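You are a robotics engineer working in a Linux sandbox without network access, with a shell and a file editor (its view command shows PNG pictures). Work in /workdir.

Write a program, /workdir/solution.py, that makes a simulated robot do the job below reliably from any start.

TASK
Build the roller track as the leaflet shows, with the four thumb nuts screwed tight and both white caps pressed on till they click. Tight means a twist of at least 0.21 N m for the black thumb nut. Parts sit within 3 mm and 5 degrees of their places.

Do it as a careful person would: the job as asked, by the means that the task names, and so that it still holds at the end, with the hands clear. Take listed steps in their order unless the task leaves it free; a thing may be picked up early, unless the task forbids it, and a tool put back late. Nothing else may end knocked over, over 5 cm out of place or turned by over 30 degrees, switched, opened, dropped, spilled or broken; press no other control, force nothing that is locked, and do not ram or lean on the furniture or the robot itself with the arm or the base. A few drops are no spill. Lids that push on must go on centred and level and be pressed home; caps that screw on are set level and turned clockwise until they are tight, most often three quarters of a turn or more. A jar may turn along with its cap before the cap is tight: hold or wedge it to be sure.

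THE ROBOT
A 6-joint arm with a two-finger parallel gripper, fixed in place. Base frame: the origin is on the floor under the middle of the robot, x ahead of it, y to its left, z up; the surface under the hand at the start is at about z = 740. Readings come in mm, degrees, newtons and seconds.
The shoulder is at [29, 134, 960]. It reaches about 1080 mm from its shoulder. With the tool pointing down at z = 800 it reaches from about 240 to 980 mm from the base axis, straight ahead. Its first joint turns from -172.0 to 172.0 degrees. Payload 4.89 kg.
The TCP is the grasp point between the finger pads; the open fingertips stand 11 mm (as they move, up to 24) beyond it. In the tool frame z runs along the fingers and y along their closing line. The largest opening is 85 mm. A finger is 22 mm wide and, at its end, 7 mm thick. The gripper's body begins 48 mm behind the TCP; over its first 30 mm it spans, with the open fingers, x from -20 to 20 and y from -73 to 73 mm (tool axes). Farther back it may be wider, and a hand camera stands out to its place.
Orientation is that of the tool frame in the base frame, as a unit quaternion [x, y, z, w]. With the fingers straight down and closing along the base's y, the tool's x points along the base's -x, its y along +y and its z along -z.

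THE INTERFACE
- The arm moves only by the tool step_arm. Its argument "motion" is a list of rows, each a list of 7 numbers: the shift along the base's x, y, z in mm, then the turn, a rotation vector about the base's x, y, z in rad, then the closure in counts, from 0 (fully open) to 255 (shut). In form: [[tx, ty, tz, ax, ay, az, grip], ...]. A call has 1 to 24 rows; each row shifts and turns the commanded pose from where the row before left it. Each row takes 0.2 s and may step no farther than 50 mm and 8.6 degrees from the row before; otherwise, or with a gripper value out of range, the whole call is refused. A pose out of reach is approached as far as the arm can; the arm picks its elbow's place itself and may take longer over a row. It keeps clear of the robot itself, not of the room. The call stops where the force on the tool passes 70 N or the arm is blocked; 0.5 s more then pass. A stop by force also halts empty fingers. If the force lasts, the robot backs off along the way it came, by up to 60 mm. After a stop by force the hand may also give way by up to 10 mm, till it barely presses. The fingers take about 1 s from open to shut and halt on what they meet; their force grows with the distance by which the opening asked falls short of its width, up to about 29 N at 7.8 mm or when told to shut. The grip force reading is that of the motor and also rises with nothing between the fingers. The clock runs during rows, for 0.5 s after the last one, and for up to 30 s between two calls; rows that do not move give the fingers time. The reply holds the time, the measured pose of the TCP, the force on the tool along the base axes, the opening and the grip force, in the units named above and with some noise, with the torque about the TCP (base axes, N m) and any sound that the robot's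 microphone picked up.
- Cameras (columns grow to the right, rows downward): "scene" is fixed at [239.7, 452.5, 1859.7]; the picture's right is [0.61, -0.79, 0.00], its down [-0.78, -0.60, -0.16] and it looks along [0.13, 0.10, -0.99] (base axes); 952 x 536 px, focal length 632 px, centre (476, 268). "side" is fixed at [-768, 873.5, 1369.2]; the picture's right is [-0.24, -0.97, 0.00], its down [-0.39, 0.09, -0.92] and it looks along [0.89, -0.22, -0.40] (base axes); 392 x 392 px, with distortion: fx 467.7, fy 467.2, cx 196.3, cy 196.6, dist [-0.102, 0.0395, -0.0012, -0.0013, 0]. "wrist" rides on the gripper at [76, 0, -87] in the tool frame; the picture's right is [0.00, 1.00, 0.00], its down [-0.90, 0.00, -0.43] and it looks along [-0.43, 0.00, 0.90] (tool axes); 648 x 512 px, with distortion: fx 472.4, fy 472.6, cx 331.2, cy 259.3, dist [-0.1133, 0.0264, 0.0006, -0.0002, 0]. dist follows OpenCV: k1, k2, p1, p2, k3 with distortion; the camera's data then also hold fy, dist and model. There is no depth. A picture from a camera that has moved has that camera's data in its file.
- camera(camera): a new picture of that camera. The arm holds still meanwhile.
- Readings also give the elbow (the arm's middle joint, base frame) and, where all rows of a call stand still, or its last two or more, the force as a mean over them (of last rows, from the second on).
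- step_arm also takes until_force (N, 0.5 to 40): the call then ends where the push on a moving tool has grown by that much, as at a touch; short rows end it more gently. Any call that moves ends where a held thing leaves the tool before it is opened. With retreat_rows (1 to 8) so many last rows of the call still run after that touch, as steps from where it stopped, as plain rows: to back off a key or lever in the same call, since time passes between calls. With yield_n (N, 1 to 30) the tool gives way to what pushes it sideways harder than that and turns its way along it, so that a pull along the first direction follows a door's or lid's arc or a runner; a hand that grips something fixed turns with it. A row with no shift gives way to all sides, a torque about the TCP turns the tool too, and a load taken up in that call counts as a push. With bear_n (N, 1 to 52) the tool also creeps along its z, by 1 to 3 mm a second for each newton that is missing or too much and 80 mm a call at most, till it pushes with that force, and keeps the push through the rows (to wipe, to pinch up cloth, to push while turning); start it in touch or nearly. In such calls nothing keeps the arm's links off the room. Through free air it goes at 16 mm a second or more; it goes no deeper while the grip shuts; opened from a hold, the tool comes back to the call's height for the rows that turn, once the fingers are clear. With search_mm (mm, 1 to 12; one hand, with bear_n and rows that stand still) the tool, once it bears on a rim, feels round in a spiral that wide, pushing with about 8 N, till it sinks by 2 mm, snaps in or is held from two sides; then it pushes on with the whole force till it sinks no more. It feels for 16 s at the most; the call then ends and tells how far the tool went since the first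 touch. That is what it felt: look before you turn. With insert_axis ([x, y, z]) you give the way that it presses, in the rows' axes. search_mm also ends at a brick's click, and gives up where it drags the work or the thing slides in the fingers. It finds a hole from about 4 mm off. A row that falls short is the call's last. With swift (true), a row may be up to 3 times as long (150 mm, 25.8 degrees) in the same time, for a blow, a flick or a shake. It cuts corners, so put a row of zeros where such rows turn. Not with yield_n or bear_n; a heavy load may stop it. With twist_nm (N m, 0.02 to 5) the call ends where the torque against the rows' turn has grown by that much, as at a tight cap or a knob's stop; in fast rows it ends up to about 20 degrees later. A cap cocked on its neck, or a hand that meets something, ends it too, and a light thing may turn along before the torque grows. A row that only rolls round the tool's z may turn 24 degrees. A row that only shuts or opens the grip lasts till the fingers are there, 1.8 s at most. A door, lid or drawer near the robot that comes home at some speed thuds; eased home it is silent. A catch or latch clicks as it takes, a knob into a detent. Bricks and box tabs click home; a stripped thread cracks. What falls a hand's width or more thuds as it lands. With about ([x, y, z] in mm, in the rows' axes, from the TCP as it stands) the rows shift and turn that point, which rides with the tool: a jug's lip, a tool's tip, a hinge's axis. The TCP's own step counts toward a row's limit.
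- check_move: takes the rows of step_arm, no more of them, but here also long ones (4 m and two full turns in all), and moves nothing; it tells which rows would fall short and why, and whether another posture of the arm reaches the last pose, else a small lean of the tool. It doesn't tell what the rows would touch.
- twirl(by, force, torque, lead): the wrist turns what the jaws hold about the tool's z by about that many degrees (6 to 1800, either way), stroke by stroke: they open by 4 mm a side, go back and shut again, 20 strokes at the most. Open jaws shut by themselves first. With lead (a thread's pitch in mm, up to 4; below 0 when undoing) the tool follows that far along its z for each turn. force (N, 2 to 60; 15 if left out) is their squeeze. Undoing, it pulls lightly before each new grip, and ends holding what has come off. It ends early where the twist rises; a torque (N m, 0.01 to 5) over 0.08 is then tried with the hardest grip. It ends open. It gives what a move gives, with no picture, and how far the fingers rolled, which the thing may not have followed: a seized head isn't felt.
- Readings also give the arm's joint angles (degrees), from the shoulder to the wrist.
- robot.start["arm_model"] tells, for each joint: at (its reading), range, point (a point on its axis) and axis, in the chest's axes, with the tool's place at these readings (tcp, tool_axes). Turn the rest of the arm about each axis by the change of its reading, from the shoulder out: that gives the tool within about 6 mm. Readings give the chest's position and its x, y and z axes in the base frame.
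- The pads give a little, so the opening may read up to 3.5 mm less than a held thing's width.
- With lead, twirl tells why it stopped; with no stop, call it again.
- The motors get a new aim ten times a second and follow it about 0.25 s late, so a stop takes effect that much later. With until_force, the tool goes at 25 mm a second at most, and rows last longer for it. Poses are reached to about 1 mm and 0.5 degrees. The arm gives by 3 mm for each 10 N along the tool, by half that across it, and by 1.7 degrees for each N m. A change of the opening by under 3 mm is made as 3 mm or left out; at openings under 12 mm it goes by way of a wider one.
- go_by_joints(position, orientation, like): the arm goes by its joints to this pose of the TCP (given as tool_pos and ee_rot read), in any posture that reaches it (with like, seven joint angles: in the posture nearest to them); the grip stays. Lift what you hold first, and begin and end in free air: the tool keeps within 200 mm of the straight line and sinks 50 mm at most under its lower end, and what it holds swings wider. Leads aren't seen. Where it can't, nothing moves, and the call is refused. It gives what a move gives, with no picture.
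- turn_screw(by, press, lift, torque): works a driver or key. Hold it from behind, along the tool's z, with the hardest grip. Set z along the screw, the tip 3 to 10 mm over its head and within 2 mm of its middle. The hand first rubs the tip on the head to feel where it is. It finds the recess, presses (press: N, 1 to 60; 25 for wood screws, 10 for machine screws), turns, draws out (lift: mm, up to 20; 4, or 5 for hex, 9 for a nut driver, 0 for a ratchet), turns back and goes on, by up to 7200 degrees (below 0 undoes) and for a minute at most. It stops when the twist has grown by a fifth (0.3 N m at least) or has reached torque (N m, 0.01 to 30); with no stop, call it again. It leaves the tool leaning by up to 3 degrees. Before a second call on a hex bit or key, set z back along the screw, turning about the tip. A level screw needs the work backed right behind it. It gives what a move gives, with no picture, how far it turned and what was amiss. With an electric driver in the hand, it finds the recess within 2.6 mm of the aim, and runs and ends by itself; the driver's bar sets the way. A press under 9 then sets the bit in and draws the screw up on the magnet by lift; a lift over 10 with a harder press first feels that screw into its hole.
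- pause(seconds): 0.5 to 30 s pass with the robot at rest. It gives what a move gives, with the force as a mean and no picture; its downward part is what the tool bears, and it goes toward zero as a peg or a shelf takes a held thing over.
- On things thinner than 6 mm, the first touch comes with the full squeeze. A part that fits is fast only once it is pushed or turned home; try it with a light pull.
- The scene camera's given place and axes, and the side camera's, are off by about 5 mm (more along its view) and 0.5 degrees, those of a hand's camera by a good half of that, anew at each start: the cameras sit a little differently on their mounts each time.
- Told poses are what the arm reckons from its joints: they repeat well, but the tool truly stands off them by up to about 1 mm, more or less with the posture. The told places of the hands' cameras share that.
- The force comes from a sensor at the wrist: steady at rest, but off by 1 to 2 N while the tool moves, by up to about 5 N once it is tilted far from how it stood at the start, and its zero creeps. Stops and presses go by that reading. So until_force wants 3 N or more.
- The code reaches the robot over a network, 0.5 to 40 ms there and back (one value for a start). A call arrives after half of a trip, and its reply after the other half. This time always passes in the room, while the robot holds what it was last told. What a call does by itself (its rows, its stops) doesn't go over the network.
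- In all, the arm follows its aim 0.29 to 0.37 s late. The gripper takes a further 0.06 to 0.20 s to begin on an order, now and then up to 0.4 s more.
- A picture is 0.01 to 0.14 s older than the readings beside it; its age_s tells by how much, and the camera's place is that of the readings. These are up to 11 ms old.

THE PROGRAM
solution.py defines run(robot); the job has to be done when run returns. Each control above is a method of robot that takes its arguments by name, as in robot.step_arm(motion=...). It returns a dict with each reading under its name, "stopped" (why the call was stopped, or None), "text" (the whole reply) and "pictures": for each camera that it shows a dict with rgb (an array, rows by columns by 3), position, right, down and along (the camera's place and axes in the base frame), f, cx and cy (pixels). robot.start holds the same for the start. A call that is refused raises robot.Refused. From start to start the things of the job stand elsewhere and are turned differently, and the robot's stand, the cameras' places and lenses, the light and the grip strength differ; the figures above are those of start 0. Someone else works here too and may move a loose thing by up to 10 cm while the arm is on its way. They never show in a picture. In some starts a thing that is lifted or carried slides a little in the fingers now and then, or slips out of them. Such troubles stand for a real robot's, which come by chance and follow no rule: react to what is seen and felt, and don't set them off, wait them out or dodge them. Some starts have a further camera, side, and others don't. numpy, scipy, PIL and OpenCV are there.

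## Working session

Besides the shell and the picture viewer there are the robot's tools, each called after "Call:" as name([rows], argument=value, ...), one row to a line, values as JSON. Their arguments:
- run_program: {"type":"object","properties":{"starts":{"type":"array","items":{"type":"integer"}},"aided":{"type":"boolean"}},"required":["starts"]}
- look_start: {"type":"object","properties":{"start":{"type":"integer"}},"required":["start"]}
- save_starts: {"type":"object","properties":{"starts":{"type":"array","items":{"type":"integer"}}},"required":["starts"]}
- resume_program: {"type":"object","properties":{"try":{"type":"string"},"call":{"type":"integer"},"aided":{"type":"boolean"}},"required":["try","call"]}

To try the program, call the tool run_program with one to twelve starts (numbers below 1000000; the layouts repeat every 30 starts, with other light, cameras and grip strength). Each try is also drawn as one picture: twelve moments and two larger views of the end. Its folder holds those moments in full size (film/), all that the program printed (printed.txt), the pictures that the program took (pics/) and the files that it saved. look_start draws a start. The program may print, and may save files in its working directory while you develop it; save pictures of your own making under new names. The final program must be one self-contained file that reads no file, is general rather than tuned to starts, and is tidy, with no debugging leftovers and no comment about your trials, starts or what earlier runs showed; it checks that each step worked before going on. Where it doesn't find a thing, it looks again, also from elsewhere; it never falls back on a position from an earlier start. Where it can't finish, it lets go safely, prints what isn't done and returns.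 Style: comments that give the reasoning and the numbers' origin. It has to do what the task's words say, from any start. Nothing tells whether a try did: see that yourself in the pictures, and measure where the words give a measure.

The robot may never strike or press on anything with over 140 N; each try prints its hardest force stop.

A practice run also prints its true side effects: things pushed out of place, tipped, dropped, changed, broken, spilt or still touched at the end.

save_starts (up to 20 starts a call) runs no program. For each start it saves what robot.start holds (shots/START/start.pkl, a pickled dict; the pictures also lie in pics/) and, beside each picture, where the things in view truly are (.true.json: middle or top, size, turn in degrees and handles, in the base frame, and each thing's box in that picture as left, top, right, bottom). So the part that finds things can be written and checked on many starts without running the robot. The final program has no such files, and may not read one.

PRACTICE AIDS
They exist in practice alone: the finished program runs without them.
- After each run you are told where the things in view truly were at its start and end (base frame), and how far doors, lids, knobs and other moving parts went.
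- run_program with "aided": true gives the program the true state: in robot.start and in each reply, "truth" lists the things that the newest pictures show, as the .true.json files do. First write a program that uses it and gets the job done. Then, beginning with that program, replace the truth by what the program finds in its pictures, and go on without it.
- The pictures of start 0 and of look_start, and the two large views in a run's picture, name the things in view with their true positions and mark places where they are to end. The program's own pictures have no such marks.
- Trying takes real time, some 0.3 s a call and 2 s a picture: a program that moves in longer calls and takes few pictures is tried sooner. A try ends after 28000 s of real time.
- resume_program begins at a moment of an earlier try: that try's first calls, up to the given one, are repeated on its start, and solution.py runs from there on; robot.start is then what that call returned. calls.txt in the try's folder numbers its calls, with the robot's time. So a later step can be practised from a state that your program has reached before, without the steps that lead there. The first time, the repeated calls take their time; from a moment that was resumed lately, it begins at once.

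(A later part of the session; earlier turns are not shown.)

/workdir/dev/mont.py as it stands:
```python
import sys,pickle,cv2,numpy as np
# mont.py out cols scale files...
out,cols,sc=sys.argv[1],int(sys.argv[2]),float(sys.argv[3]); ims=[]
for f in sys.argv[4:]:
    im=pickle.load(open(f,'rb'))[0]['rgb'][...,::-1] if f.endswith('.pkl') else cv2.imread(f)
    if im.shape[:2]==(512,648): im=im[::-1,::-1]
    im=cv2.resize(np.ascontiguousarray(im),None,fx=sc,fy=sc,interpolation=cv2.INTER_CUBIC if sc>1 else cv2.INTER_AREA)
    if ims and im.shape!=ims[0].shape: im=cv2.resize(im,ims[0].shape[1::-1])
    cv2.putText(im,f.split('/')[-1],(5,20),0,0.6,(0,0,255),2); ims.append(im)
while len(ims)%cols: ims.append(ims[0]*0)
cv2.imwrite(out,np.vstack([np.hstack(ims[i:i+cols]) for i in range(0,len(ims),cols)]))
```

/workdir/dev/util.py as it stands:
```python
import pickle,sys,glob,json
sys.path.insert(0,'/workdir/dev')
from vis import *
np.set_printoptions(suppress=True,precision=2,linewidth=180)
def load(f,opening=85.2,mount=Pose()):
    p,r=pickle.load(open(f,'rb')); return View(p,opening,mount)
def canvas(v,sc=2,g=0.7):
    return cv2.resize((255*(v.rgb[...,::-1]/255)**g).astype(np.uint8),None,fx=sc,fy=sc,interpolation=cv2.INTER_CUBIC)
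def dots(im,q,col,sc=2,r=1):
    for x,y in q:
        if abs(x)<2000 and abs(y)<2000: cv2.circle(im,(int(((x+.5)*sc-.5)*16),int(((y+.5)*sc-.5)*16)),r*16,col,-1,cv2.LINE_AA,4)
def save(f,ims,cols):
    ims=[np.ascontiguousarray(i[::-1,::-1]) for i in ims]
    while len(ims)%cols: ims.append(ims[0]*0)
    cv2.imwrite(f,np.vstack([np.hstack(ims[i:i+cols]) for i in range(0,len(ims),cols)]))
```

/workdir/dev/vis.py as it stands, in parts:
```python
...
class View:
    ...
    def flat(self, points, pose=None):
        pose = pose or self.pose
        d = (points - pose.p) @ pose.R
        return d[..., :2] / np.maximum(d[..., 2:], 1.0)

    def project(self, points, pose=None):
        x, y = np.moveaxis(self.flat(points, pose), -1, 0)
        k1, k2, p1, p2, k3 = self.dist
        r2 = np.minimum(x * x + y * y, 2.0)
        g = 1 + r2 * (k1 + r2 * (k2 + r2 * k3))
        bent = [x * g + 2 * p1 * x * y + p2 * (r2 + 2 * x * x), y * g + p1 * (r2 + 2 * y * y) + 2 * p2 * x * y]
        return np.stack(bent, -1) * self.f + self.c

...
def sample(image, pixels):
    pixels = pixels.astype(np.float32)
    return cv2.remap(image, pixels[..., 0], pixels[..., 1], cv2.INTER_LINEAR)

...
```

```bash
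cd /workdir; cat > /tmp/col.py <<'E'
import sys; sys.path.insert(0,'/workdir/dev')
from util import *
cal=pickle.load(open('/tmp/cal.pk','rb'))
def truth(s): return json.load(open(f'shots/{s}/pics/000_scene.true.json'))['things']
for d,(plate,mount) in cal.items():
    s=int(d.split('start')[1]); views=[load(f,mount=mount) for f in sorted(glob.glob(d+'/[spnmb]?.pkl'))]
    pts={}
    for t in truth(s):
        if t['tilt']>10: continue
        c=np.array(t['centre']); c[2]+=t['size'][2]/2
        if 'nut' in t['name']: c[0]+=9
        pts.setdefault(t['name'].split()[-1],[]).append(c)
    pts['mat']=plate([[190,-100,-14],[-180,0,-14],[190,0,-14],[-180,-100,-14],[410,0,-14]]); pts['plate']=plate([[0,0,0],[-100,0,0],[80,0,0]]); pts['wood']=plate([[-300,150,-26],[470,0,-26],[300,-240,-26]])
    out={}
    for k,P in pts.items():
        C=[]
        for v in views:
            q=v.project(np.array(P))[None]; ok=(sample(v.free,q)[0]>0)&(np.linalg.norm(v.flat(np.array(P)),axis=1)<1); C+=list(sample(cv2.blur(v.rgb,(3,3)),q)[0][ok])
        if C: out[k]=np.median(C,0)
    print(s,' '.join(f'{k}:{int(c[0])},{int(c[1])},{int(c[2])}' for k,c in out.items()))
    print('     mat by view',[int(np.median(v.rgb[...,1][(v.rgb[...,1]>1.3*v.rgb[...,0])&(v.rgb[...,1]>1.05*v.rgb[...,2])])) for v in views])
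E
python /tmp/col.py
```

```text
0 rail:34,75,155 bar:208,178,42 roller:82,90,105 stop:158,43,38 nut:46,51,56 cap:164,171,167 mat:46,81,67 plate:52,59,65 wood:135,117,84
     mat by view [85, 82, 71, 73, 74, 89, 71, 64, 82, 68, 74, 74, 70, 76, 92, 90, 56]
1 rail:31,70,160 bar:203,174,40 roller:75,82,102 stop:156,39,38 nut:39,44,51 cap:179,186,191 mat:45,81,70 plate:50,58,68 wood:128,109,79
     mat by view [95, 88, 56, 76, 77, 80, 77, 69, 74, 68, 66, 74, 77, 78, 89, 72, 72]
10 rail:41,89,190 bar:225,200,46 roller:84,98,122 stop:167,56,57 nut:51,59,68 cap:193,209,217 mat:52,96,84 plate:56,66,77 wood:152,140,108
     mat by view [101, 95, 88, 81, 74, 81, 80, 83, 85, 82, 88, 96, 88, 87, 92, 102, 73]
12 rail:39,83,166 bar:212,187,44 roller:89,102,119 stop:158,50,46 nut:51,60,66 cap:201,218,217 mat:52,93,78 plate:57,68,74 wood:131,119,85
     mat by view [97, 81, 74, 72, 83, 79, 85, 75, 86, 70, 89, 82, 78, 89, 98, 96, 74]
16 rail:29,61,128 bar:212,165,26 roller:89,87,88 stop:139,32,26 nut:38,38,37 cap:184,174,159 mat:45,72,54 plate:52,52,53 wood:128,101,66
     mat by view [86, 75, 53, 54, 58, 61, 58, 54, 74, 68, 78, 76, 64, 78, 80, 76, 57]
20 rail:32,68,145 bar:180,159,37 roller:73,82,98 stop:135,37,34 nut:33,38,44 cap:160,172,173 mat:39,73,62 plate:41,49,57 wood:110,98,71
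     mat by view [78, 72, 53, 63, 74, 66, 59, 53, 67, 59, 69, 63, 56, 73, 84, 67, 59]
21 rail:39,79,159 bar:190,165,45 roller:83,92,111 stop:162,52,51 nut:46,51,57 cap:175,186,192 mat:47,85,74 plate:53,61,70 wood:129,113,81
     mat by view [81, 67, 50, 72, 66, 70, 77, 58, 76, 64, 73, 68, 65, 69, 93, 80, 63]
25 rail:22,57,140 bar:169,149,26 roller:72,84,104 stop:130,35,33 nut:31,37,43 cap:156,168,173 mat:40,73,66 plate:39,48,57 wood:102,90,66
     mat by view [88, 70, 66, 54, 57, 65, 61, 69, 80, 67, 67, 73, 67, 69, 79, 73, 67]
27 rail:37,80,161 bar:201,176,47 roller:84,96,116 stop:142,41,39 nut:52,60,65 cap:162,172,173 mat:46,84,73 plate:52,60,69 wood:138,126,96
     mat by view [76, 90, 66, 95, 83, 81, 92, 61, 78, 78, 84, 86, 84, 78, 90, 84, 65]
3 rail:27,59,131 bar:181,156,28 roller:77,88,100 stop:146,41,36 nut:34,39,42 cap:175,187,179 mat:44,78,63 plate:50,59,63 wood:120,105,71
     mat by view [85, 73, 64, 61, 53, 66, 62, 53, 91, 78, 86, 101, 80, 77, 81, 92, 60]
7 rail:21,48,116 bar:141,123,21 roller:60,69,85 stop:118,32,32 nut:31,36,42 cap:157,171,172 mat:36,70,59 plate:40,48,54 wood:104,95,68
     mat by view [68, 53, 58, 59, 48, 62, 55, 59, 77, 72, 69, 73, 68, 62, 74, 66, 53]
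9 rail:26,60,136 bar:177,154,33 roller:72,80,88 stop:132,34,32 nut:33,39,42 cap:166,177,174 mat:39,72,59 plate:42,49,54 wood:93,81,55
     mat by view [81, 71, 57, 66, 68, 68, 62, 56, 80, 83, 67, 73, 72, 67, 80, 70, 50]
```

```bash
cd /workdir; python dev/mont.py /tmp/a.png 3 1 runs/003_start0/{nutside,nutside2,pins,rail2,roll,stop}.pkl runs/004_start7/n1.pkl runs/004_start27/n1.pkl runs/004_start20/n1.pkl
```

```text
(no output)
```

View /tmp/a.png

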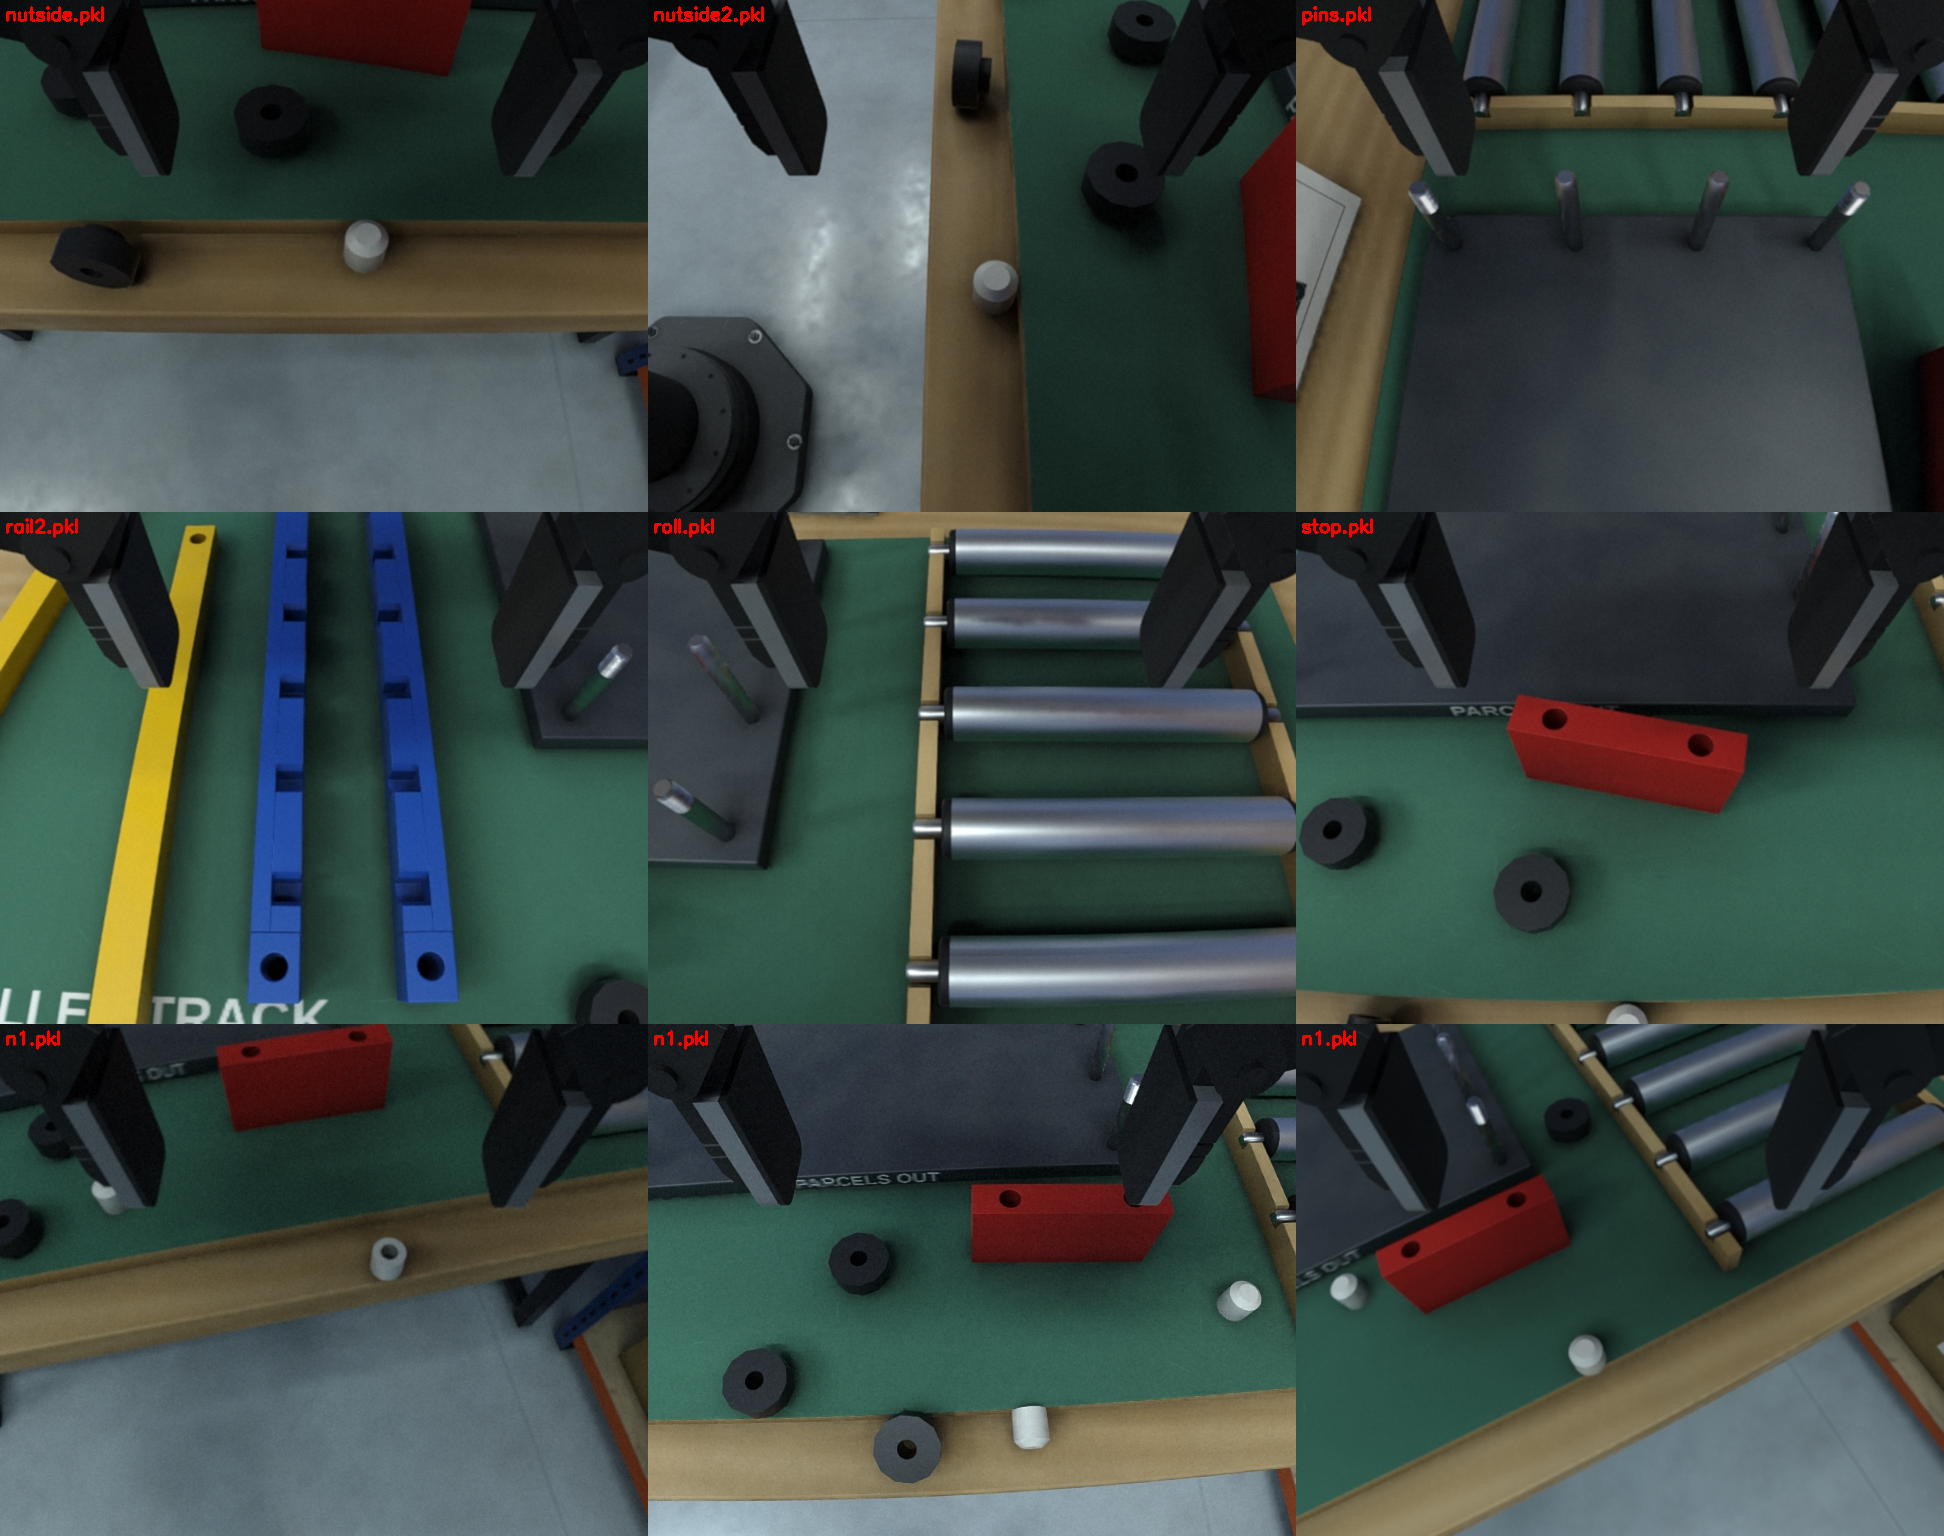

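```bash
mkdir -p /workdir/src && cd /workdir/src && cat > p1_geometry.py <<'E'
import itertools

import cv2
import numpy as np
from scipy.spatial.transform import Rotation

# ---------------------------------------------------------------------------------------------
# Geometry (mm and degrees throughout)
# ---------------------------------------------------------------------------------------------

X, Y, Z = np.eye(3)


def unit(v):
    return v / np.maximum(np.linalg.norm(v, axis=-1, keepdims=True), 1e-12)


def rotation(vector):
    """The matrix of a rotation vector in degrees."""
    return cv2.Rodrigues(np.radians(np.asarray(vector, float)))[0]


def rotation_vector(R):
    return np.degrees(Rotation.from_matrix(R).as_rotvec())


def angle(a, b):
    return np.degrees(np.arctan2(np.linalg.norm(np.cross(a, b)), a @ b))


def swing(a, b):
    """The least rotation that takes direction a to direction b."""
    axis = np.cross(a, b)
    if np.linalg.norm(axis) < 1e-9:
        axis = np.cross(a, X if abs(a[0]) < 0.9 else Y)
    return rotation(unit(axis) * angle(a, b))


def ramp(value, low, high):
    return np.clip((value - low) / (high - low), 0, 1)


class Pose:
    """A place p and axes R. Calling it takes points from its own frame to the outer one."""

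    def __init__(self, p=(0, 0, 0), R=np.eye(3)):
        self.p, self.R = np.array(p, float), np.array(R, float)

    def __call__(self, points):
        return np.asarray(points, float) @ self.R.T + self.p

    def __matmul__(self, other):
        return Pose(self(other.p), self.R @ other.R)

    def inv(self):
        return Pose(-self.R.T @ self.p, self.R.T)

    def shifted(self, by):
        return Pose(self.p + by, self.R)

    def turned(self, R, about):
        return Pose(about + R @ (self.p - about), R @ self.R)

    def nudged(self, x):
        """Moved along (x[:3]) and turned about (x[3:]) its own axes."""
        return self @ Pose(x[:3], rotation(x[3:]))


def box(xs, ys, zs):
    return np.array(list(itertools.product(xs, ys, zs)), float)


def ring(radius, z, x=0, y=0):
    a = np.linspace(0, 2 * np.pi, 32, endpoint=False)
    return np.column_stack([x + radius * np.cos(a), y + radius * np.sin(a), np.full(32, z)])


def rectangle(xs, ys, z):
    return box(xs, ys, [z])[[0, 1, 3, 2]]


def lathe(*profile):
    """The corners of a round body about z, from (radius, z) pairs."""
    return np.vstack([ring(radius, z) for radius, z in profile])

E
cat > p2_kit.py <<'E'

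# ---------------------------------------------------------------------------------------------
# The kit and the hand, as measured in close pictures
# ---------------------------------------------------------------------------------------------

# The plate's frame: origin in the middle of its top, x towards the two pins, y towards the leaflet.
PLATE = (155.5, 97.5)
MAT_X, MAT_Y = (-430, 430), (-225, 115)
MAT_Z, TABLE_Z = -14, -26
PLATE_OVER_FLOOR = 766                  # the table's 740 and the 26 above
STUD_X, STUD_Y, STUD_TOP = 140, 85, 49
PIN_Y, PIN_TOP = 28, 55
NOTCHES = (-112.5, -67.5, -22.5, 22.5, 67.5, 112.5)


class Kind:
    """One sort of part. Its frame is at its middle, with z up as it is mounted and x lengthwise.

    hulls are the convex pieces that make its outline. creases and holes are closed lines on its
    faces, each with the face's normal. axis is the axis that it is round about, if any.
    """

    def __init__(self, name, colour, count, size, hulls=None, creases=(), holes=(), axis=None):
        self.name, self.colour, self.count, self.axis = name, colour, count, axis
        self.half = np.array(size) / 2
        self.hulls = hulls or [box(*zip(-self.half, self.half))]
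        self.creases, self.holes = list(creases), list(holes)
        self.points = np.vstack(self.hulls)


def block(name, colour, count, size, hole_x, notches=()):
    x, y, z = np.array(size) / 2
    holes = [(ring(4.75, side * z, end * hole_x), side * Z) for side in (1, -1) for end in (1, -1)]
    creases = [(rectangle((-x, x), (-y, y), side * z), side * Z) for side in (1, -1)]
    # A notch is 12 wide at the top and runs in by 11 from the rail's +y side.
    creases += [(rectangle((at - 6, at + 6), (y - 11, y), z), Z) for at in notches]
    return Kind(name, colour, count, size, creases=creases, holes=holes)


RAIL = block("rail", "blue", 2, (304, 18, 24), STUD_X, NOTCHES)
BAR = block("guide bar", "yellow", 2, (304, 18, 16), STUD_X)
STOP = block("end stop", "red", 1, (90, 16, 46), PIN_Y)
NUT = Kind("thumb nut", "black", 4, (30, 30, 16), axis=Z,
           hulls=[lathe((14.75, -3), (14.75, 8)), lathe((8, -8), (8, -3))],
           holes=[(ring(4.25, 8), Z), (ring(4.25, -8), -Z)])
CAP = Kind("cap", "white", 2, (16, 16, 17), axis=Z,
           hulls=[lathe((8, -8.5), (8, 5.5), (5, 8.5))], holes=[(ring(4.2, -8.5), -Z)])
ROLLER = Kind("roller", "steel", 6, (172, 25, 25), axis=X,
              hulls=[lathe((12.5, -74), (12.5, 74))[:, ::-1], lathe((4, -86), (4, 86))[:, ::-1]])

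# The wrist camera in the tool's frame, as the robot tells it.
CAMERA = Pose((76.4, 0.05, -86.7), [[0, -0.90266, -0.43036], [1, 0, 0], [0, -0.43036, 0.90266]])


def tip_length(opening):
    """How far the fingertips stand beyond the TCP: they swing on links 57 mm long."""
    return 24.5 - 57.15 + np.sqrt(57.15 ** 2 - (opening / 2 - 6.1) ** 2)


def finger_hulls(opening):
    """Pad, back, knuckle and links of both fingers, each as the corners of a sheared box."""
    h, t = opening / 2, tip_length(opening)

    def piece(width, z0, ys0, z1, ys1):
        return np.vstack([box((-width, width), ys0, [z0]), box((-width, width), ys1, [z1])])

    pieces = [piece(11, t, (h, h + 7), t - 38, (h, h + 7)),
              piece(8, t - 5, (h + 7, h + 12), t - 38, (h + 7, h + 16)),
              piece(20, t - 36, (h + 1, h + 19), t - 52, (h + 1, h + 19)),
              piece(20, t - 46, (h + 3, h + 33), -85, (8, 52 + h / 2))]
    return [corners * [1, side, 1] for side in (1, -1) for corners in pieces]

E
cat > p3_vision.py <<'E'

# ---------------------------------------------------------------------------------------------
# Pictures
# ---------------------------------------------------------------------------------------------

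class View:
    """A picture with its camera. For the wrist camera, opening tells what the fingers hide and
    mount how the camera really sits against its told place."""

    def __init__(self, picture, opening=None, mount=Pose()):
        self.rgb = picture["rgb"].astype(np.float32)
        u, _, vt = np.linalg.svd(np.column_stack([picture[k] for k in ("right", "down", "along")]))
        self.told = Pose(picture["position"], u @ vt)
        self.tool = self.told @ CAMERA.inv()
        self.f = np.array([picture["f"], picture.get("fy", picture["f"])])
        self.c = np.array([picture["cx"], picture["cy"]])
        self.dist = np.array(picture.get("dist", np.zeros(5)), float)
        self.opening = opening
        self.maps = {}
        self.set_mount(mount)

    def set_mount(self, mount, margin=4):
        self.pose = self.told @ mount
        self.free = np.zeros(self.rgb.shape[:2], np.uint8)
        self.free[3:-3, 3:-3] = 1
        if self.opening is not None:
            self.hide([self.tool(hull) for hull in finger_hulls(self.opening)], margin)

    def hide(self, hulls, margin):
        for hull in hulls:
            outline = cv2.convexHull(self.project(hull).astype(np.int32))
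            cv2.fillConvexPoly(self.free, outline, 0)
            cv2.polylines(self.free, [outline], True, 0, 2 * margin)

    def flat(self, points, pose=None):
        pose = pose or self.pose
        d = (points - pose.p) @ pose.R
        return d[..., :2] / np.maximum(d[..., 2:], 1.0)

    def project(self, points, pose=None):
        flat = self.flat(points, pose)
        x, y = flat[..., 0], flat[..., 1]
        k1, k2, p1, p2, k3 = self.dist
        r2 = np.minimum(x * x + y * y, 1.2)     # beyond the corners the lens model folds back
        g = 1 + r2 * (k1 + r2 * (k2 + r2 * k3))
        bent = [x * g + p2 * r2 + 2 * x * (p1 * y + p2 * x), y * g + p1 * r2 + 2 * y * (p1 * y + p2 * x)]
        return np.clip(np.stack(bent, -1) * self.f + self.c, -2e4, 2e4)

    def likeness(self, colour):
        """0 to 1 for each pixel. Ratios of the channels don't mind shadows; the mat, whose green
        is known, takes out the camera's cast and exposure."""
        if colour not in self.maps:
            log = np.log(cv2.GaussianBlur(self.rgb, (0, 0), 1.0) + 4)
            light = log[..., 1]
            a, b = light - log[..., 0], log[..., 2] - light
            mat = (a > 0.3) & (b < 0) & (b > -0.45)
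            if mat.mean() > 0.02:
                a, b = a - np.median(a[mat]) + 0.55, b - np.median(b[mat]) - 0.15
            light = light - (np.median(light[mat]) if mat.mean() > 0.02 else np.log(75))
            grey = ramp(np.hypot(a - 0.09, b - 0.07), 0.32, 0.18)
            self.maps = {"green": ramp(a - b, 0.3, 0.6) * ramp(a, 0.1, 0.3), "blue": ramp(b, 0.3, 0.55),
                         "yellow": ramp(-b, 0.55, 0.95), "red": ramp(-a, 0.35, 0.85),
                         "black": grey * ramp(light, 0.3, 0), "white": grey * ramp(light, -0.1, 0.35),
                         "steel": grey * ramp(light, -0.5, -0.1), "dark": -light}
        return self.maps[colour].astype(np.float32)


def sample(image, pixels):
    pixels = pixels.astype(np.float32)
    return cv2.remap(image, pixels[..., 0], pixels[..., 1], cv2.INTER_LINEAR)


def along_line(view, pose, corners, spacing=3):
    """Points about every `spacing` px round a closed line, with their pixels and outward normals."""
    ahead = np.roll(corners, -1, 0) - corners
    px = view.project(pose(corners))
    ends = np.concatenate([[0], np.cumsum(np.linalg.norm(np.roll(px, -1, 0) - px, axis=1) + 1e-9)])
    n = int(np.clip(ends[-1] / spacing, 12, 500))
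    s = (np.arange(n) + 0.5) * ends[-1] / n
    i = np.searchsorted(ends, s) - 1
    points = corners[i] + ahead[i] * ((s - ends[i]) / (ends[i + 1] - ends[i]))[:, None]
    pixels = view.project(pose(points))
    tangents = unit(view.project(pose(points + 0.1 * unit(ahead[i]))) - pixels)
    sense = np.sign(cv2.contourArea(view.flat(pose(corners)).astype(np.float32), oriented=True))
    return points, pixels, tangents[:, ::-1] * [sense, -sense]


def find_edges(view, image, pixels, normals, reach, least):
    """The strongest step within reach across each normal, to a fraction of a pixel. In a colour
    picture any step counts, in a likeness only a fall. Also tells which points could be seen and
    which had a step of at least `least`."""
    steps = np.arange(-reach - 1.5, reach + 1.6, 0.5)
    lines = pixels[:, None] + steps[None, :, None] * normals[:, None]
    sideways = (normals[:, ::-1] * [1, -1])[:, None]
    profile = sum(sample(image, lines + k * sideways) for k in (-1.2, 0, 1.2)) / 3
    slope = profile[:, :-4] - profile[:, 4:]
    slope = np.linalg.norm(slope, axis=-1) if slope.ndim == 3 else slope
    at = steps[2:-2]
    k = np.argmax(slope[:, 1:-1] * (1 - 0.3 * (at[1:-1] / reach) ** 2), 1) + 1
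    a, b, c = (slope[np.arange(len(k)), k + d] for d in (-1, 0, 1))
    offset = at[k] + 0.5 * np.clip(0.5 * (c - a) / np.maximum(2 * b - a - c, 1e-6), -1, 1)
    found = pixels + offset[:, None] * normals
    seen = (sample(view.free, np.stack([pixels, found], 1)) > 0).all(1)
    return found, seen, seen & (b > least) & (b >= 0.97 * np.maximum(a, c))


def solve(residuals, spread, scale, so_far=0):
    """The step that best clears the residuals, with Cauchy weights against false edges. spread is
    how far each unknown is expected to go in all, so_far how far it has gone."""
    n = len(spread)
    hold = np.diag(1 / np.asarray(spread, float) ** 2)
    x = np.zeros(n)
    r = residuals(x)
    J = np.column_stack([(residuals(1e-3 * e) - r) / 1e-3 for e in np.eye(n)])
    for _ in range(6):
        e = r + J @ x
        w = 1 / (1 + (e / scale) ** 2)
        x = x - np.linalg.solve(J.T @ (J * w[:, None]) + hold, J.T @ (w * e) + hold @ (x + so_far))
    return x


def visible_lines(view, kind, pose):
    """(sort, points, pixels, normals) for each line of a part that this view should show."""
    outlines = [hull[cv2.convexHull(view.flat(pose(hull)).astype(np.float32), returnPoints=False)[:, 0]]
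                for hull in kind.hulls]
    for corners in outlines:
        points, pixels, normals = along_line(view, pose, corners)
        outer = np.ones(len(points), bool)
        for other in outlines:
            if other is not corners:
                shape = view.project(pose(other)).astype(np.float32)
                outer &= [cv2.pointPolygonTest(shape, tuple(p), False) < 0 for p in pixels]
        if outer.any():
            yield "outline", points[outer], pixels[outer], normals[outer]
    eye = pose.inv()(view.pose.p)
    for sort, lines in (("crease", kind.creases), ("hole", kind.holes)):
        for corners, normal in lines:
            if unit(eye - corners.mean(0)) @ normal > 0.3:
                yield sort, *along_line(view, pose, corners, 1.5 if sort == "hole" else 3)


def match_lines(view, kind, pose, reach):
    """Where the part's lines really are. From afar only the part's colour and the dark of its
    holes tell its edges from others; close up the plain picture is sharper."""
    for sort, points, pixels, normals in visible_lines(view, kind, pose):
        if sort == "hole":
            edges = find_edges(view, view.likeness("dark"), pixels, normals, min(reach, 6), 0.08)
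        elif reach <= 3:
            edges = find_edges(view, view.rgb, pixels, normals, reach, 7)
        elif sort == "outline":
            edges = find_edges(view, view.likeness(kind.colour), pixels, normals, reach, 0.12)
        else:
            continue
        yield sort, points, pixels, normals, *edges


def fit(kind, pose, views, spread, reaches=(24, 12, 6, 4, 3, 2, 2)):
    """Draws a part's pose onto its edges in the views. spread: see solve; along and about the part's axes."""
    moved = np.zeros(6)
    for reach in reaches:
        matches = []
        for view in views:
            lines = [(points[good], found[good], normals[good])
                     for _, points, _, normals, found, _, good in match_lines(view, kind, pose, reach)]
            if lines:
                matches.append((view, *map(np.vstack, zip(*lines))))
        if not matches:
            break

        def residuals(x):
            there = pose.nudged(x)
            return np.concatenate([((view.project(there(points)) - found) * normals).sum(1)
                                   for view, points, found, normals in matches])

        step = solve(residuals, spread, max(0.5, reach / 4), moved)
        pose, moved = pose.nudged(step), moved + step
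    return pose


def agreement(kind, pose, views):
    """0 to 1: how well the views bear this pose out. The outline, the creases and the holes count
    alike, so that a few small holes can tell one way up from another."""
    hits = {}
    for view in views:
        for sort, _, pixels, normals, found, seen, good in match_lines(view, kind, pose, 3):
            near = good * np.exp(-((found - pixels) ** 2).sum(1) / 3)
            if sort == "outline":
                inside = sample(view.likeness(kind.colour), (pixels - 3 * normals)[None])[0]
                hits.setdefault("colour", []).extend(inside[seen])
            hits.setdefault(sort, []).extend(near[seen])
    if len(hits.get("outline", [])) < 20:
        return 0.0
    return float(np.mean([np.mean(values) for values in hits.values() if len(values) > 10]))

E
cat > /workdir/dev/util.py <<'E'
import pickle,sys,glob,json,time,os
for _f in sorted(glob.glob('/workdir/src/p*.py')): exec(compile(open(_f).read(),_f,'exec'))
np.set_printoptions(suppress=True,precision=2,linewidth=200)
def load(f,opening=85.2,mount=Pose()):
    p,r=pickle.load(open(f,'rb')); return View(p,opening,mount)
def canvas(v,sc=2,g=0.7):
    return cv2.resize((255*(v.rgb[...,::-1]/255)**g).astype(np.uint8),None,fx=sc,fy=sc,interpolation=cv2.INTER_CUBIC)
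def dots(im,q,col,sc=2,r=1):
    for x,y in q:
        if abs(x)<2000 and abs(y)<2000: cv2.circle(im,(int(((x+.5)*sc-.5)*16),int(((y+.5)*sc-.5)*16)),r*16,col,-1,cv2.LINE_AA,4)
def save(f,ims,cols,flip=True):
    ims=[np.ascontiguousarray(i[::-1,::-1]) if flip else i for i in ims]
    while len(ims)%cols: ims.append(ims[0]*0)
    cv2.imwrite(f,np.vstack([np.hstack(ims[i:i+cols]) for i in range(0,len(ims),cols)]))
def truth(s): return json.load(open(f'/workdir/shots/{s%30}/pics/000_scene.true.json'))['things']
def overlay(v,kind,pose,size=400,half=None,at=None,lines=True):
    q=v.project(pose(kind.points)); c=(q.max(0)+q.min(0))/2 if at is None else v.project(pose(at)); h=half or np.ptp(q,axis=0).max()/2+12
    sc=size/(2*h); M=np.array([[sc,0,size/2-sc*c[0]],[0,sc,size/2-sc*c[1]]])
    im=(255*(v.rgb[...,::-1]/255)**0.6); im=(im*(0.6+0.4*v.free[...,None])).astype(np.uint8); im=cv2.warpAffine(im,M,(size,size),flags=cv2.INTER_CUBIC)
    if lines:
      for sort,P,px,n,f,seen,good in match_lines(v,kind,pose,3):
        dots(im,px@M[:,:2].T+M[:,2],(0,0,255) if sort!='crease' else (255,0,255),1)
    return im
E
cd /workdir; python - <<'E'
import sys,pickle; sys.path.insert(0,'/workdir/dev')
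import vis
cal=pickle.load(open('/tmp/cal.pk','rb'))
pickle.dump({d:((a.p,a.R),(b.p,b.R)) for d,(a,b) in cal.items()},open('/workdir/dev/cal.pk','wb'))
E
cat > /tmp/dims.py <<'E'
import sys; sys.path.insert(0,'/workdir/dev')
from util import *
cal={d:(Pose(*a),Pose(*b)) for d,(a,b) in pickle.load(open('/workdir/dev/cal.pk','rb')).items()}
plate,mount=cal['/workdir/runs/004_start0']
V={n:load(f'runs/003_start0/{n}.pkl',mount=mount) for n in 'nutside nutside2 pins pins2 rail rail2 roll stop plate'.split()}
V.update({n:load(f'runs/004_start0/{n}.pkl',mount=mount) for n in 's0 s1 s2 s3 n0 n1 n2 m0 m1 m2 b0 b1 p0 p1'.split()})
T=truth(0); ims=[]
def go(kind,t,names,yaw=0,at=None,half=None):
    pose=Pose(t['centre'],rotation(Z*(t['yaw']+yaw))); vs=[V[n] for n in names]
    t0=time.time(); p=fit(kind,pose,vs,[20,20,20,10,10,10],(6,4,3,2,2)); 
    print(kind.name,p.p-pose.p,rotation_vector(pose.R.T@p.R),agreement(kind,p,vs),time.time()-t0)
    for v in vs[:2]: ims.append(overlay(v,kind,p,480,half,at))
go(RAIL,T[0],['rail2','rail','b0','b1','s0','s1'],0,np.array([120,0,0.]),70)
go(BAR,T[1],['b1','s1','b0','s0'],0,np.array([140,0,0.]),30)
go(ROLLER,T[5],['roll','m0','s3','n2'],90,np.array([76,0,0.]),50)
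go(STOP,T[10],['stop','n0','n1','p0'],90)
go(NUT,T[14],['stop','n0','n1','nutside','nutside2'])
go(CAP,T[15],['m0','n1','n2'])
save('/tmp/a.png',ims,4)
E
python /tmp/dims.py
```

```text
rail [-0.6  -0.34  0.08] [0.01 0.11 0.02] 0.7932312494716915 0.4530365467071533
guide bar [-0.69 -0.25  0.18] [-0.77 -0.01  0.27] 0.8505861643855192 0.12006950378417969
roller [-0.3   0.06  0.  ] [-31.17  -0.28   0.03] 0.6490018851759671 0.18932580947875977
end stop [-0.11  0.32  0.06] [ 0.49 -0.13  0.39] 0.899332183203917 0.2034614086151123
thumb nut [-0.64  0.29 -0.13] [-1.51 -0.48  4.83] 0.8004610006240376 0.14346075057983398
cap [-1.09 -0.36  1.07] [ 0.52  0.72 -5.82] 0.8652839337115314 0.027775049209594727
```

View /tmp/a.png

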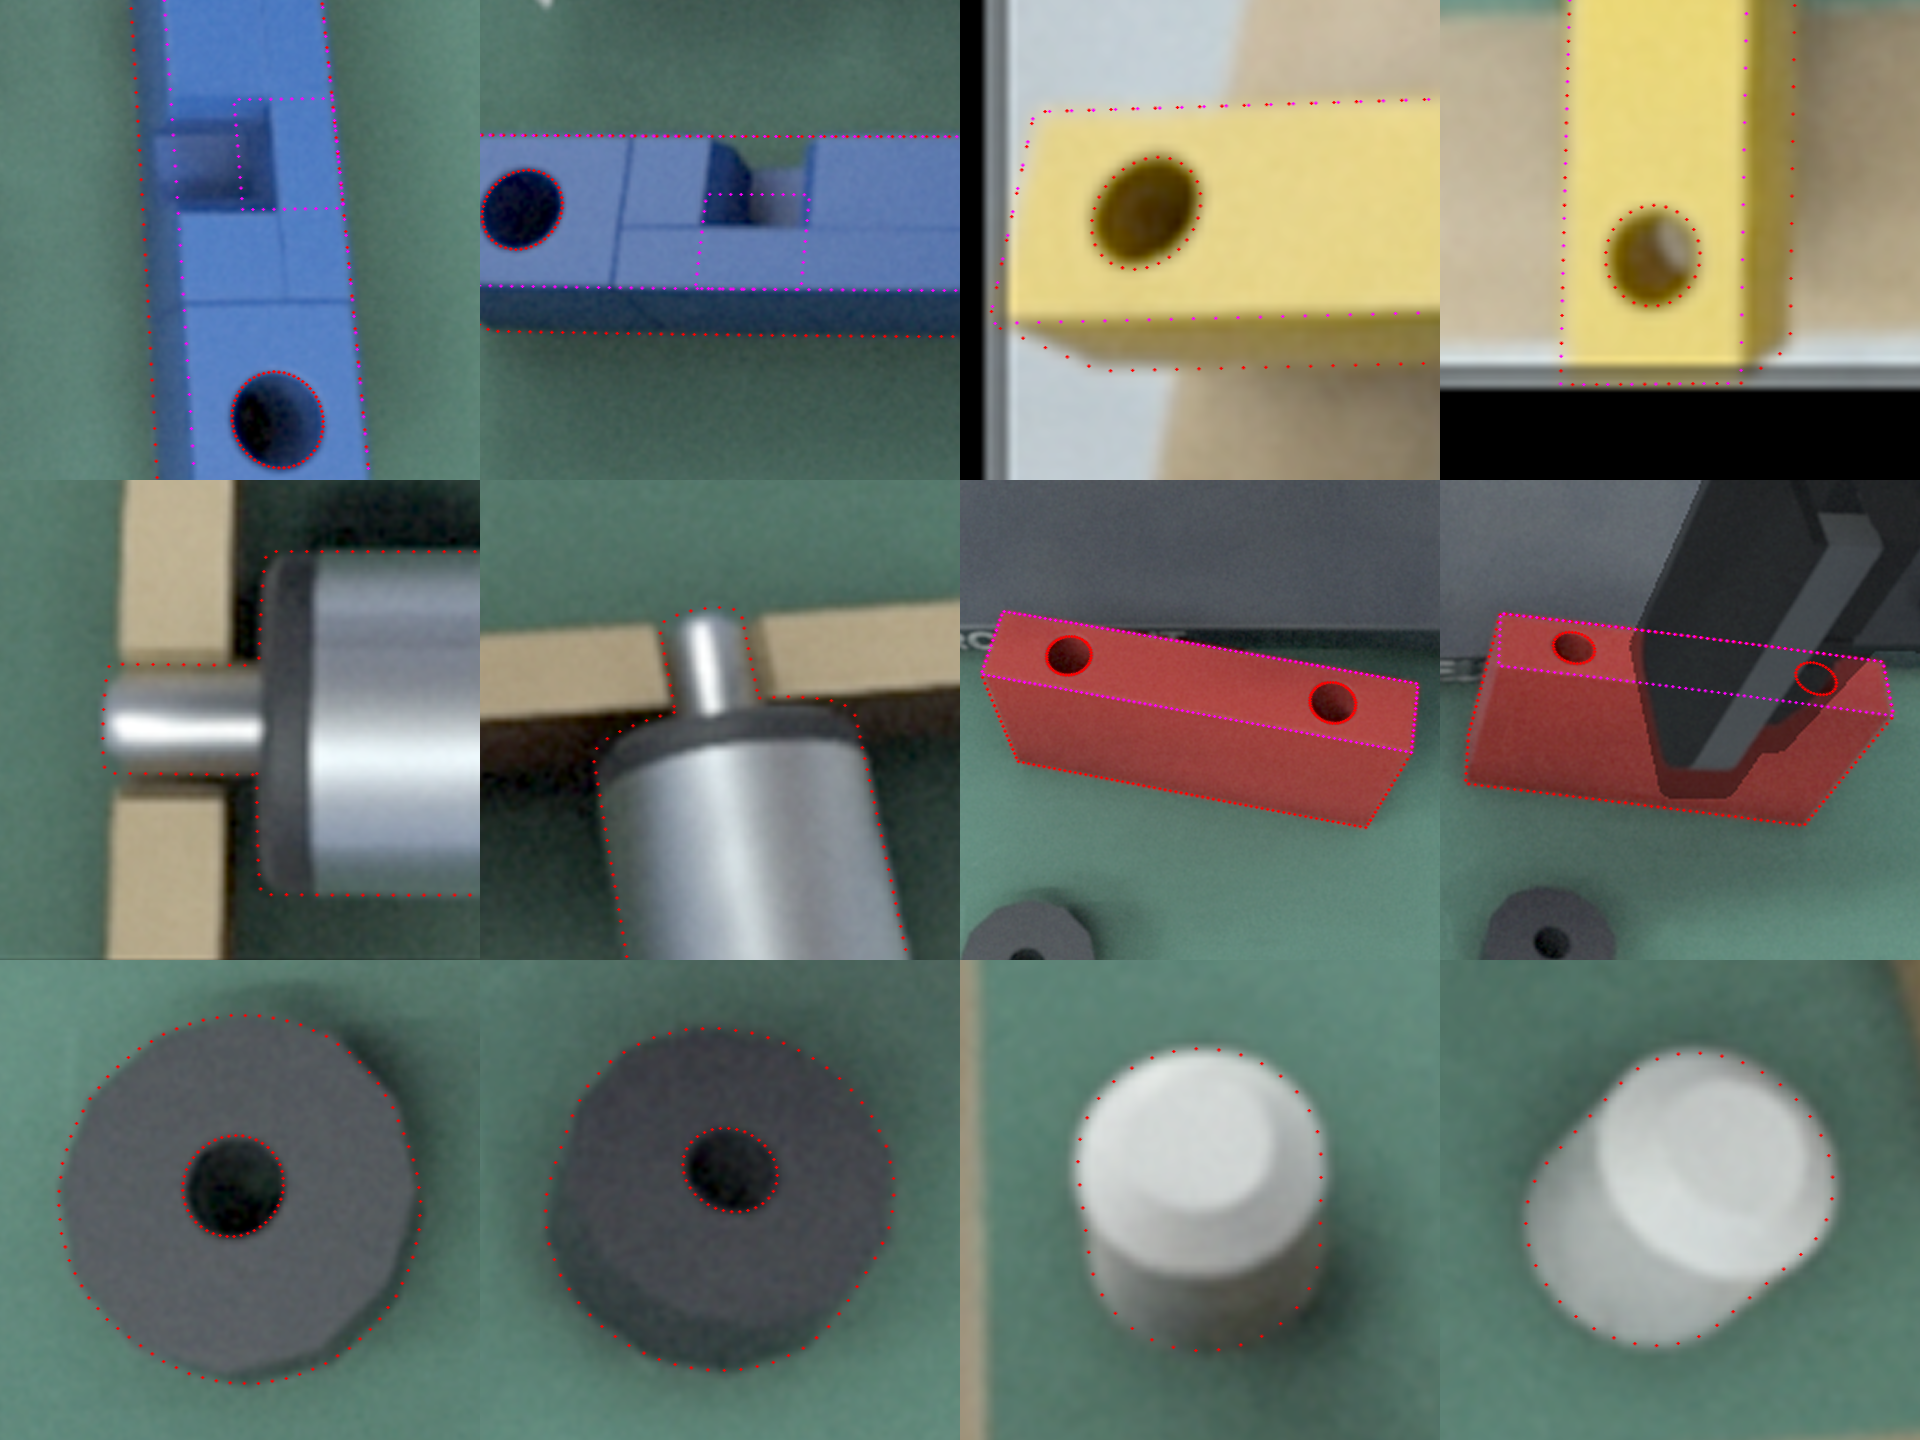

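```bash
cd /workdir; cat > /tmp/leaf.py <<'E'
import sys; sys.path.insert(0,'/workdir/dev')
from util import *
from scipy.optimize import least_squares
for s in range(30):
    st=pickle.load(open(f'shots/{s}/start.pkl','rb')); v=View(st['pictures']['scene'])
    T=truth(s); r=np.mean([t['centre'] for t in T if 'roller' in t['name']],0); R=rotation(-45*Z); plate=Pose(r-R@[305,-55,0],R)
    w=(v.likeness('white')>0.3)|(cv2.blur(v.rgb,(3,3))[...,2]>1.0*cv2.blur(v.rgb,(3,3))[...,0]*0.87)
    reg=np.zeros(w.shape,np.uint8); cv2.fillConvexPoly(reg,cv2.convexHull(v.project(plate(box((-330,330),(122,450),(-26,)))).astype(np.int32)),1)
    m=cv2.morphologyEx((w&(reg>0)).astype(np.uint8),cv2.MORPH_OPEN,np.ones((5,5)))
    n,lab,stt,_=cv2.connectedComponentsWithStats(m); k=1+np.argmax(stt[1:,4])
    ys,xs=np.nonzero(lab==k); px=np.column_stack([xs,ys]).astype(float)
    d=np.column_stack([(px-v.c)/v.f,np.ones(len(px))])@v.pose.R.T; P=plate.inv()(v.pose.p+d*((740-v.pose.p[2])/d[:,2:]))
    out=[(u,int(P[np.abs(P[:,0]-u)<8,1].min())) for u in range(-300,301,60) if (np.abs(P[:,0]-u)<8).sum()>10]
    print(s,(R.T@plate.p)[:2].round(),out)
E
python /tmp/leaf.py; python dev/mont.py /tmp/a.png 4 1.1 $(ls shots/{0,1,2,3,4,5,6,7,8,9,10,11,12,13,14,15,16}/pics/000_side.png 2>/dev/null | head -8)
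```

```text
0 [-50. 758.] [(-240, 228), (-180, 180), (-120, 174), (-60, 171), (0, 164), (60, 160), (120, 155), (180, 150), (240, 265)]
1 [  0. 909.] [(-240, 157), (-180, 156), (-120, 159), (-60, 161), (0, 163), (60, 165), (120, 167), (180, 169)]
2 [ 50. 808.] [(-300, 161), (-240, 141), (-180, 148), (-120, 153), (-60, 158), (0, 165), (60, 170), (120, 176)]
3 [ -0. 809.] [(-240, 230), (-180, 213), (-120, 200), (-60, 187), (0, 176), (60, 184), (120, 149), (180, 142), (240, 240), (300, 348)]
4 [  0. 758.] [(-300, 212), (-240, 212), (-180, 212), (-120, 213), (-60, 213)]
5 [-100.  859.] [(-180, 176), (-120, 173), (-60, 170), (0, 167), (60, 164), (120, 161), (180, 158), (240, 162), (300, 363)]
6 [-50. 909.] [(-240, 410), (-180, 197), (-120, 191), (-60, 183), (0, 177), (60, 170), (120, 163), (180, 157), (240, 222), (300, 434)]
7 [-50. 859.] [(-180, 157), (-120, 161), (-60, 164), (0, 169), (60, 173), (120, 177), (180, 181), (240, 186)]
8 [-50. 708.] [(-180, 150), (-120, 153), (-60, 159), (0, 165), (60, 171), (120, 177), (180, 181), (240, 187)]
9 [ 50. 908.] [(-120, 195), (-60, 191), (0, 186), (60, 182), (120, 178), (180, 193), (240, 169), (300, 201)]
10 [-100.  709.] [(-180, 198), (-120, 173), (-60, 173), (0, 173), (60, 172), (120, 172), (180, 172), (240, 172)]
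11 [-50. 859.] [(-300, 224), (-240, 141), (-180, 141), (-120, 140), (-60, 140), (0, 139), (60, 138), (120, 137)]
12 [-50. 809.] [(-180, 223), (-120, 156), (-60, 162), (0, 168), (60, 173), (120, 192), (180, 198), (240, 189), (300, 282)]
13 [-100.  808.] [(-300, 180), (-240, 175), (-180, 173), (-120, 170), (-60, 168), (0, 166), (60, 163), (120, 160)]
14 [-100.  808.] [(-240, 271), (-180, 140), (-120, 147), (-60, 153), (0, 159), (60, 165), (120, 190), (180, 175), (240, 301)]
15 [-50. 809.] [(-240, 223), (-180, 150), (-120, 148), (-60, 146), (0, 144), (60, 142), (120, 140), (180, 139), (240, 315)]
16 [-100.  759.] [(-120, 171), (-60, 167), (0, 165), (60, 162), (120, 159), (180, 155), (240, 153), (300, 178)]
17 [-50. 859.] [(-120, 144), (-60, 150), (0, 158), (60, 165), (120, 173), (180, 180), (240, 188), (300, 195)]
18 [-50. 809.] [(-300, 371), (-240, 161), (-180, 160), (-120, 160), (-60, 161), (0, 161), (60, 161), (120, 161), (180, 162)]
19 [ -0. 809.] [(-180, 312), (-120, 172), (-60, 167), (0, 163), (60, 159), (120, 155), (180, 150), (240, 147), (300, 217)]
20 [ -0. 859.] [(-300, 140), (-240, 145), (-180, 152), (-120, 160), (-60, 167), (0, 188), (60, 181), (120, 189)]
21 [-100.  808.] [(-300, 193), (-240, 185), (-180, 176), (-120, 168), (-60, 160), (0, 174), (60, 145), (120, 168), (180, 298), (240, 420)]
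22 [-100.  808.] [(-240, 185), (-180, 182), (-120, 180), (-60, 179), (0, 177), (60, 198), (120, 174), (180, 178), (240, 291), (300, 418)]
23 [-50. 758.] [(-240, 347), (-180, 195), (-120, 186), (-60, 177), (0, 169), (60, 160), (120, 171), (180, 142), (240, 207)]
24 [ -0. 859.] [(-240, 306), (-180, 145), (-120, 148), (-60, 149), (0, 152), (60, 154), (120, 156), (180, 158), (240, 222)]
25 [-50. 859.] [(-300, 154), (-240, 136), (-180, 145), (-120, 153), (-60, 160), (0, 192), (60, 177), (120, 184)]
26 [-150.  708.] [(-300, 170), (-240, 133), (-180, 139), (-120, 144), (-60, 150), (0, 161), (60, 184), (120, 167)]
27 [-50. 708.] [(-180, 194), (-120, 173), (-60, 168), (0, 164), (60, 160), (120, 155), (180, 151), (240, 147), (300, 356)]
28 [-50. 758.] [(-120, 198), (-60, 160), (0, 164), (60, 167), (120, 170), (180, 173), (240, 176), (300, 179)]
29 [-50. 758.] [(-300, 294), (-240, 130), (-180, 120), (-120, 121), (-60, 122), (0, 124), (60, 126), (120, 127), (180, 130)]
```

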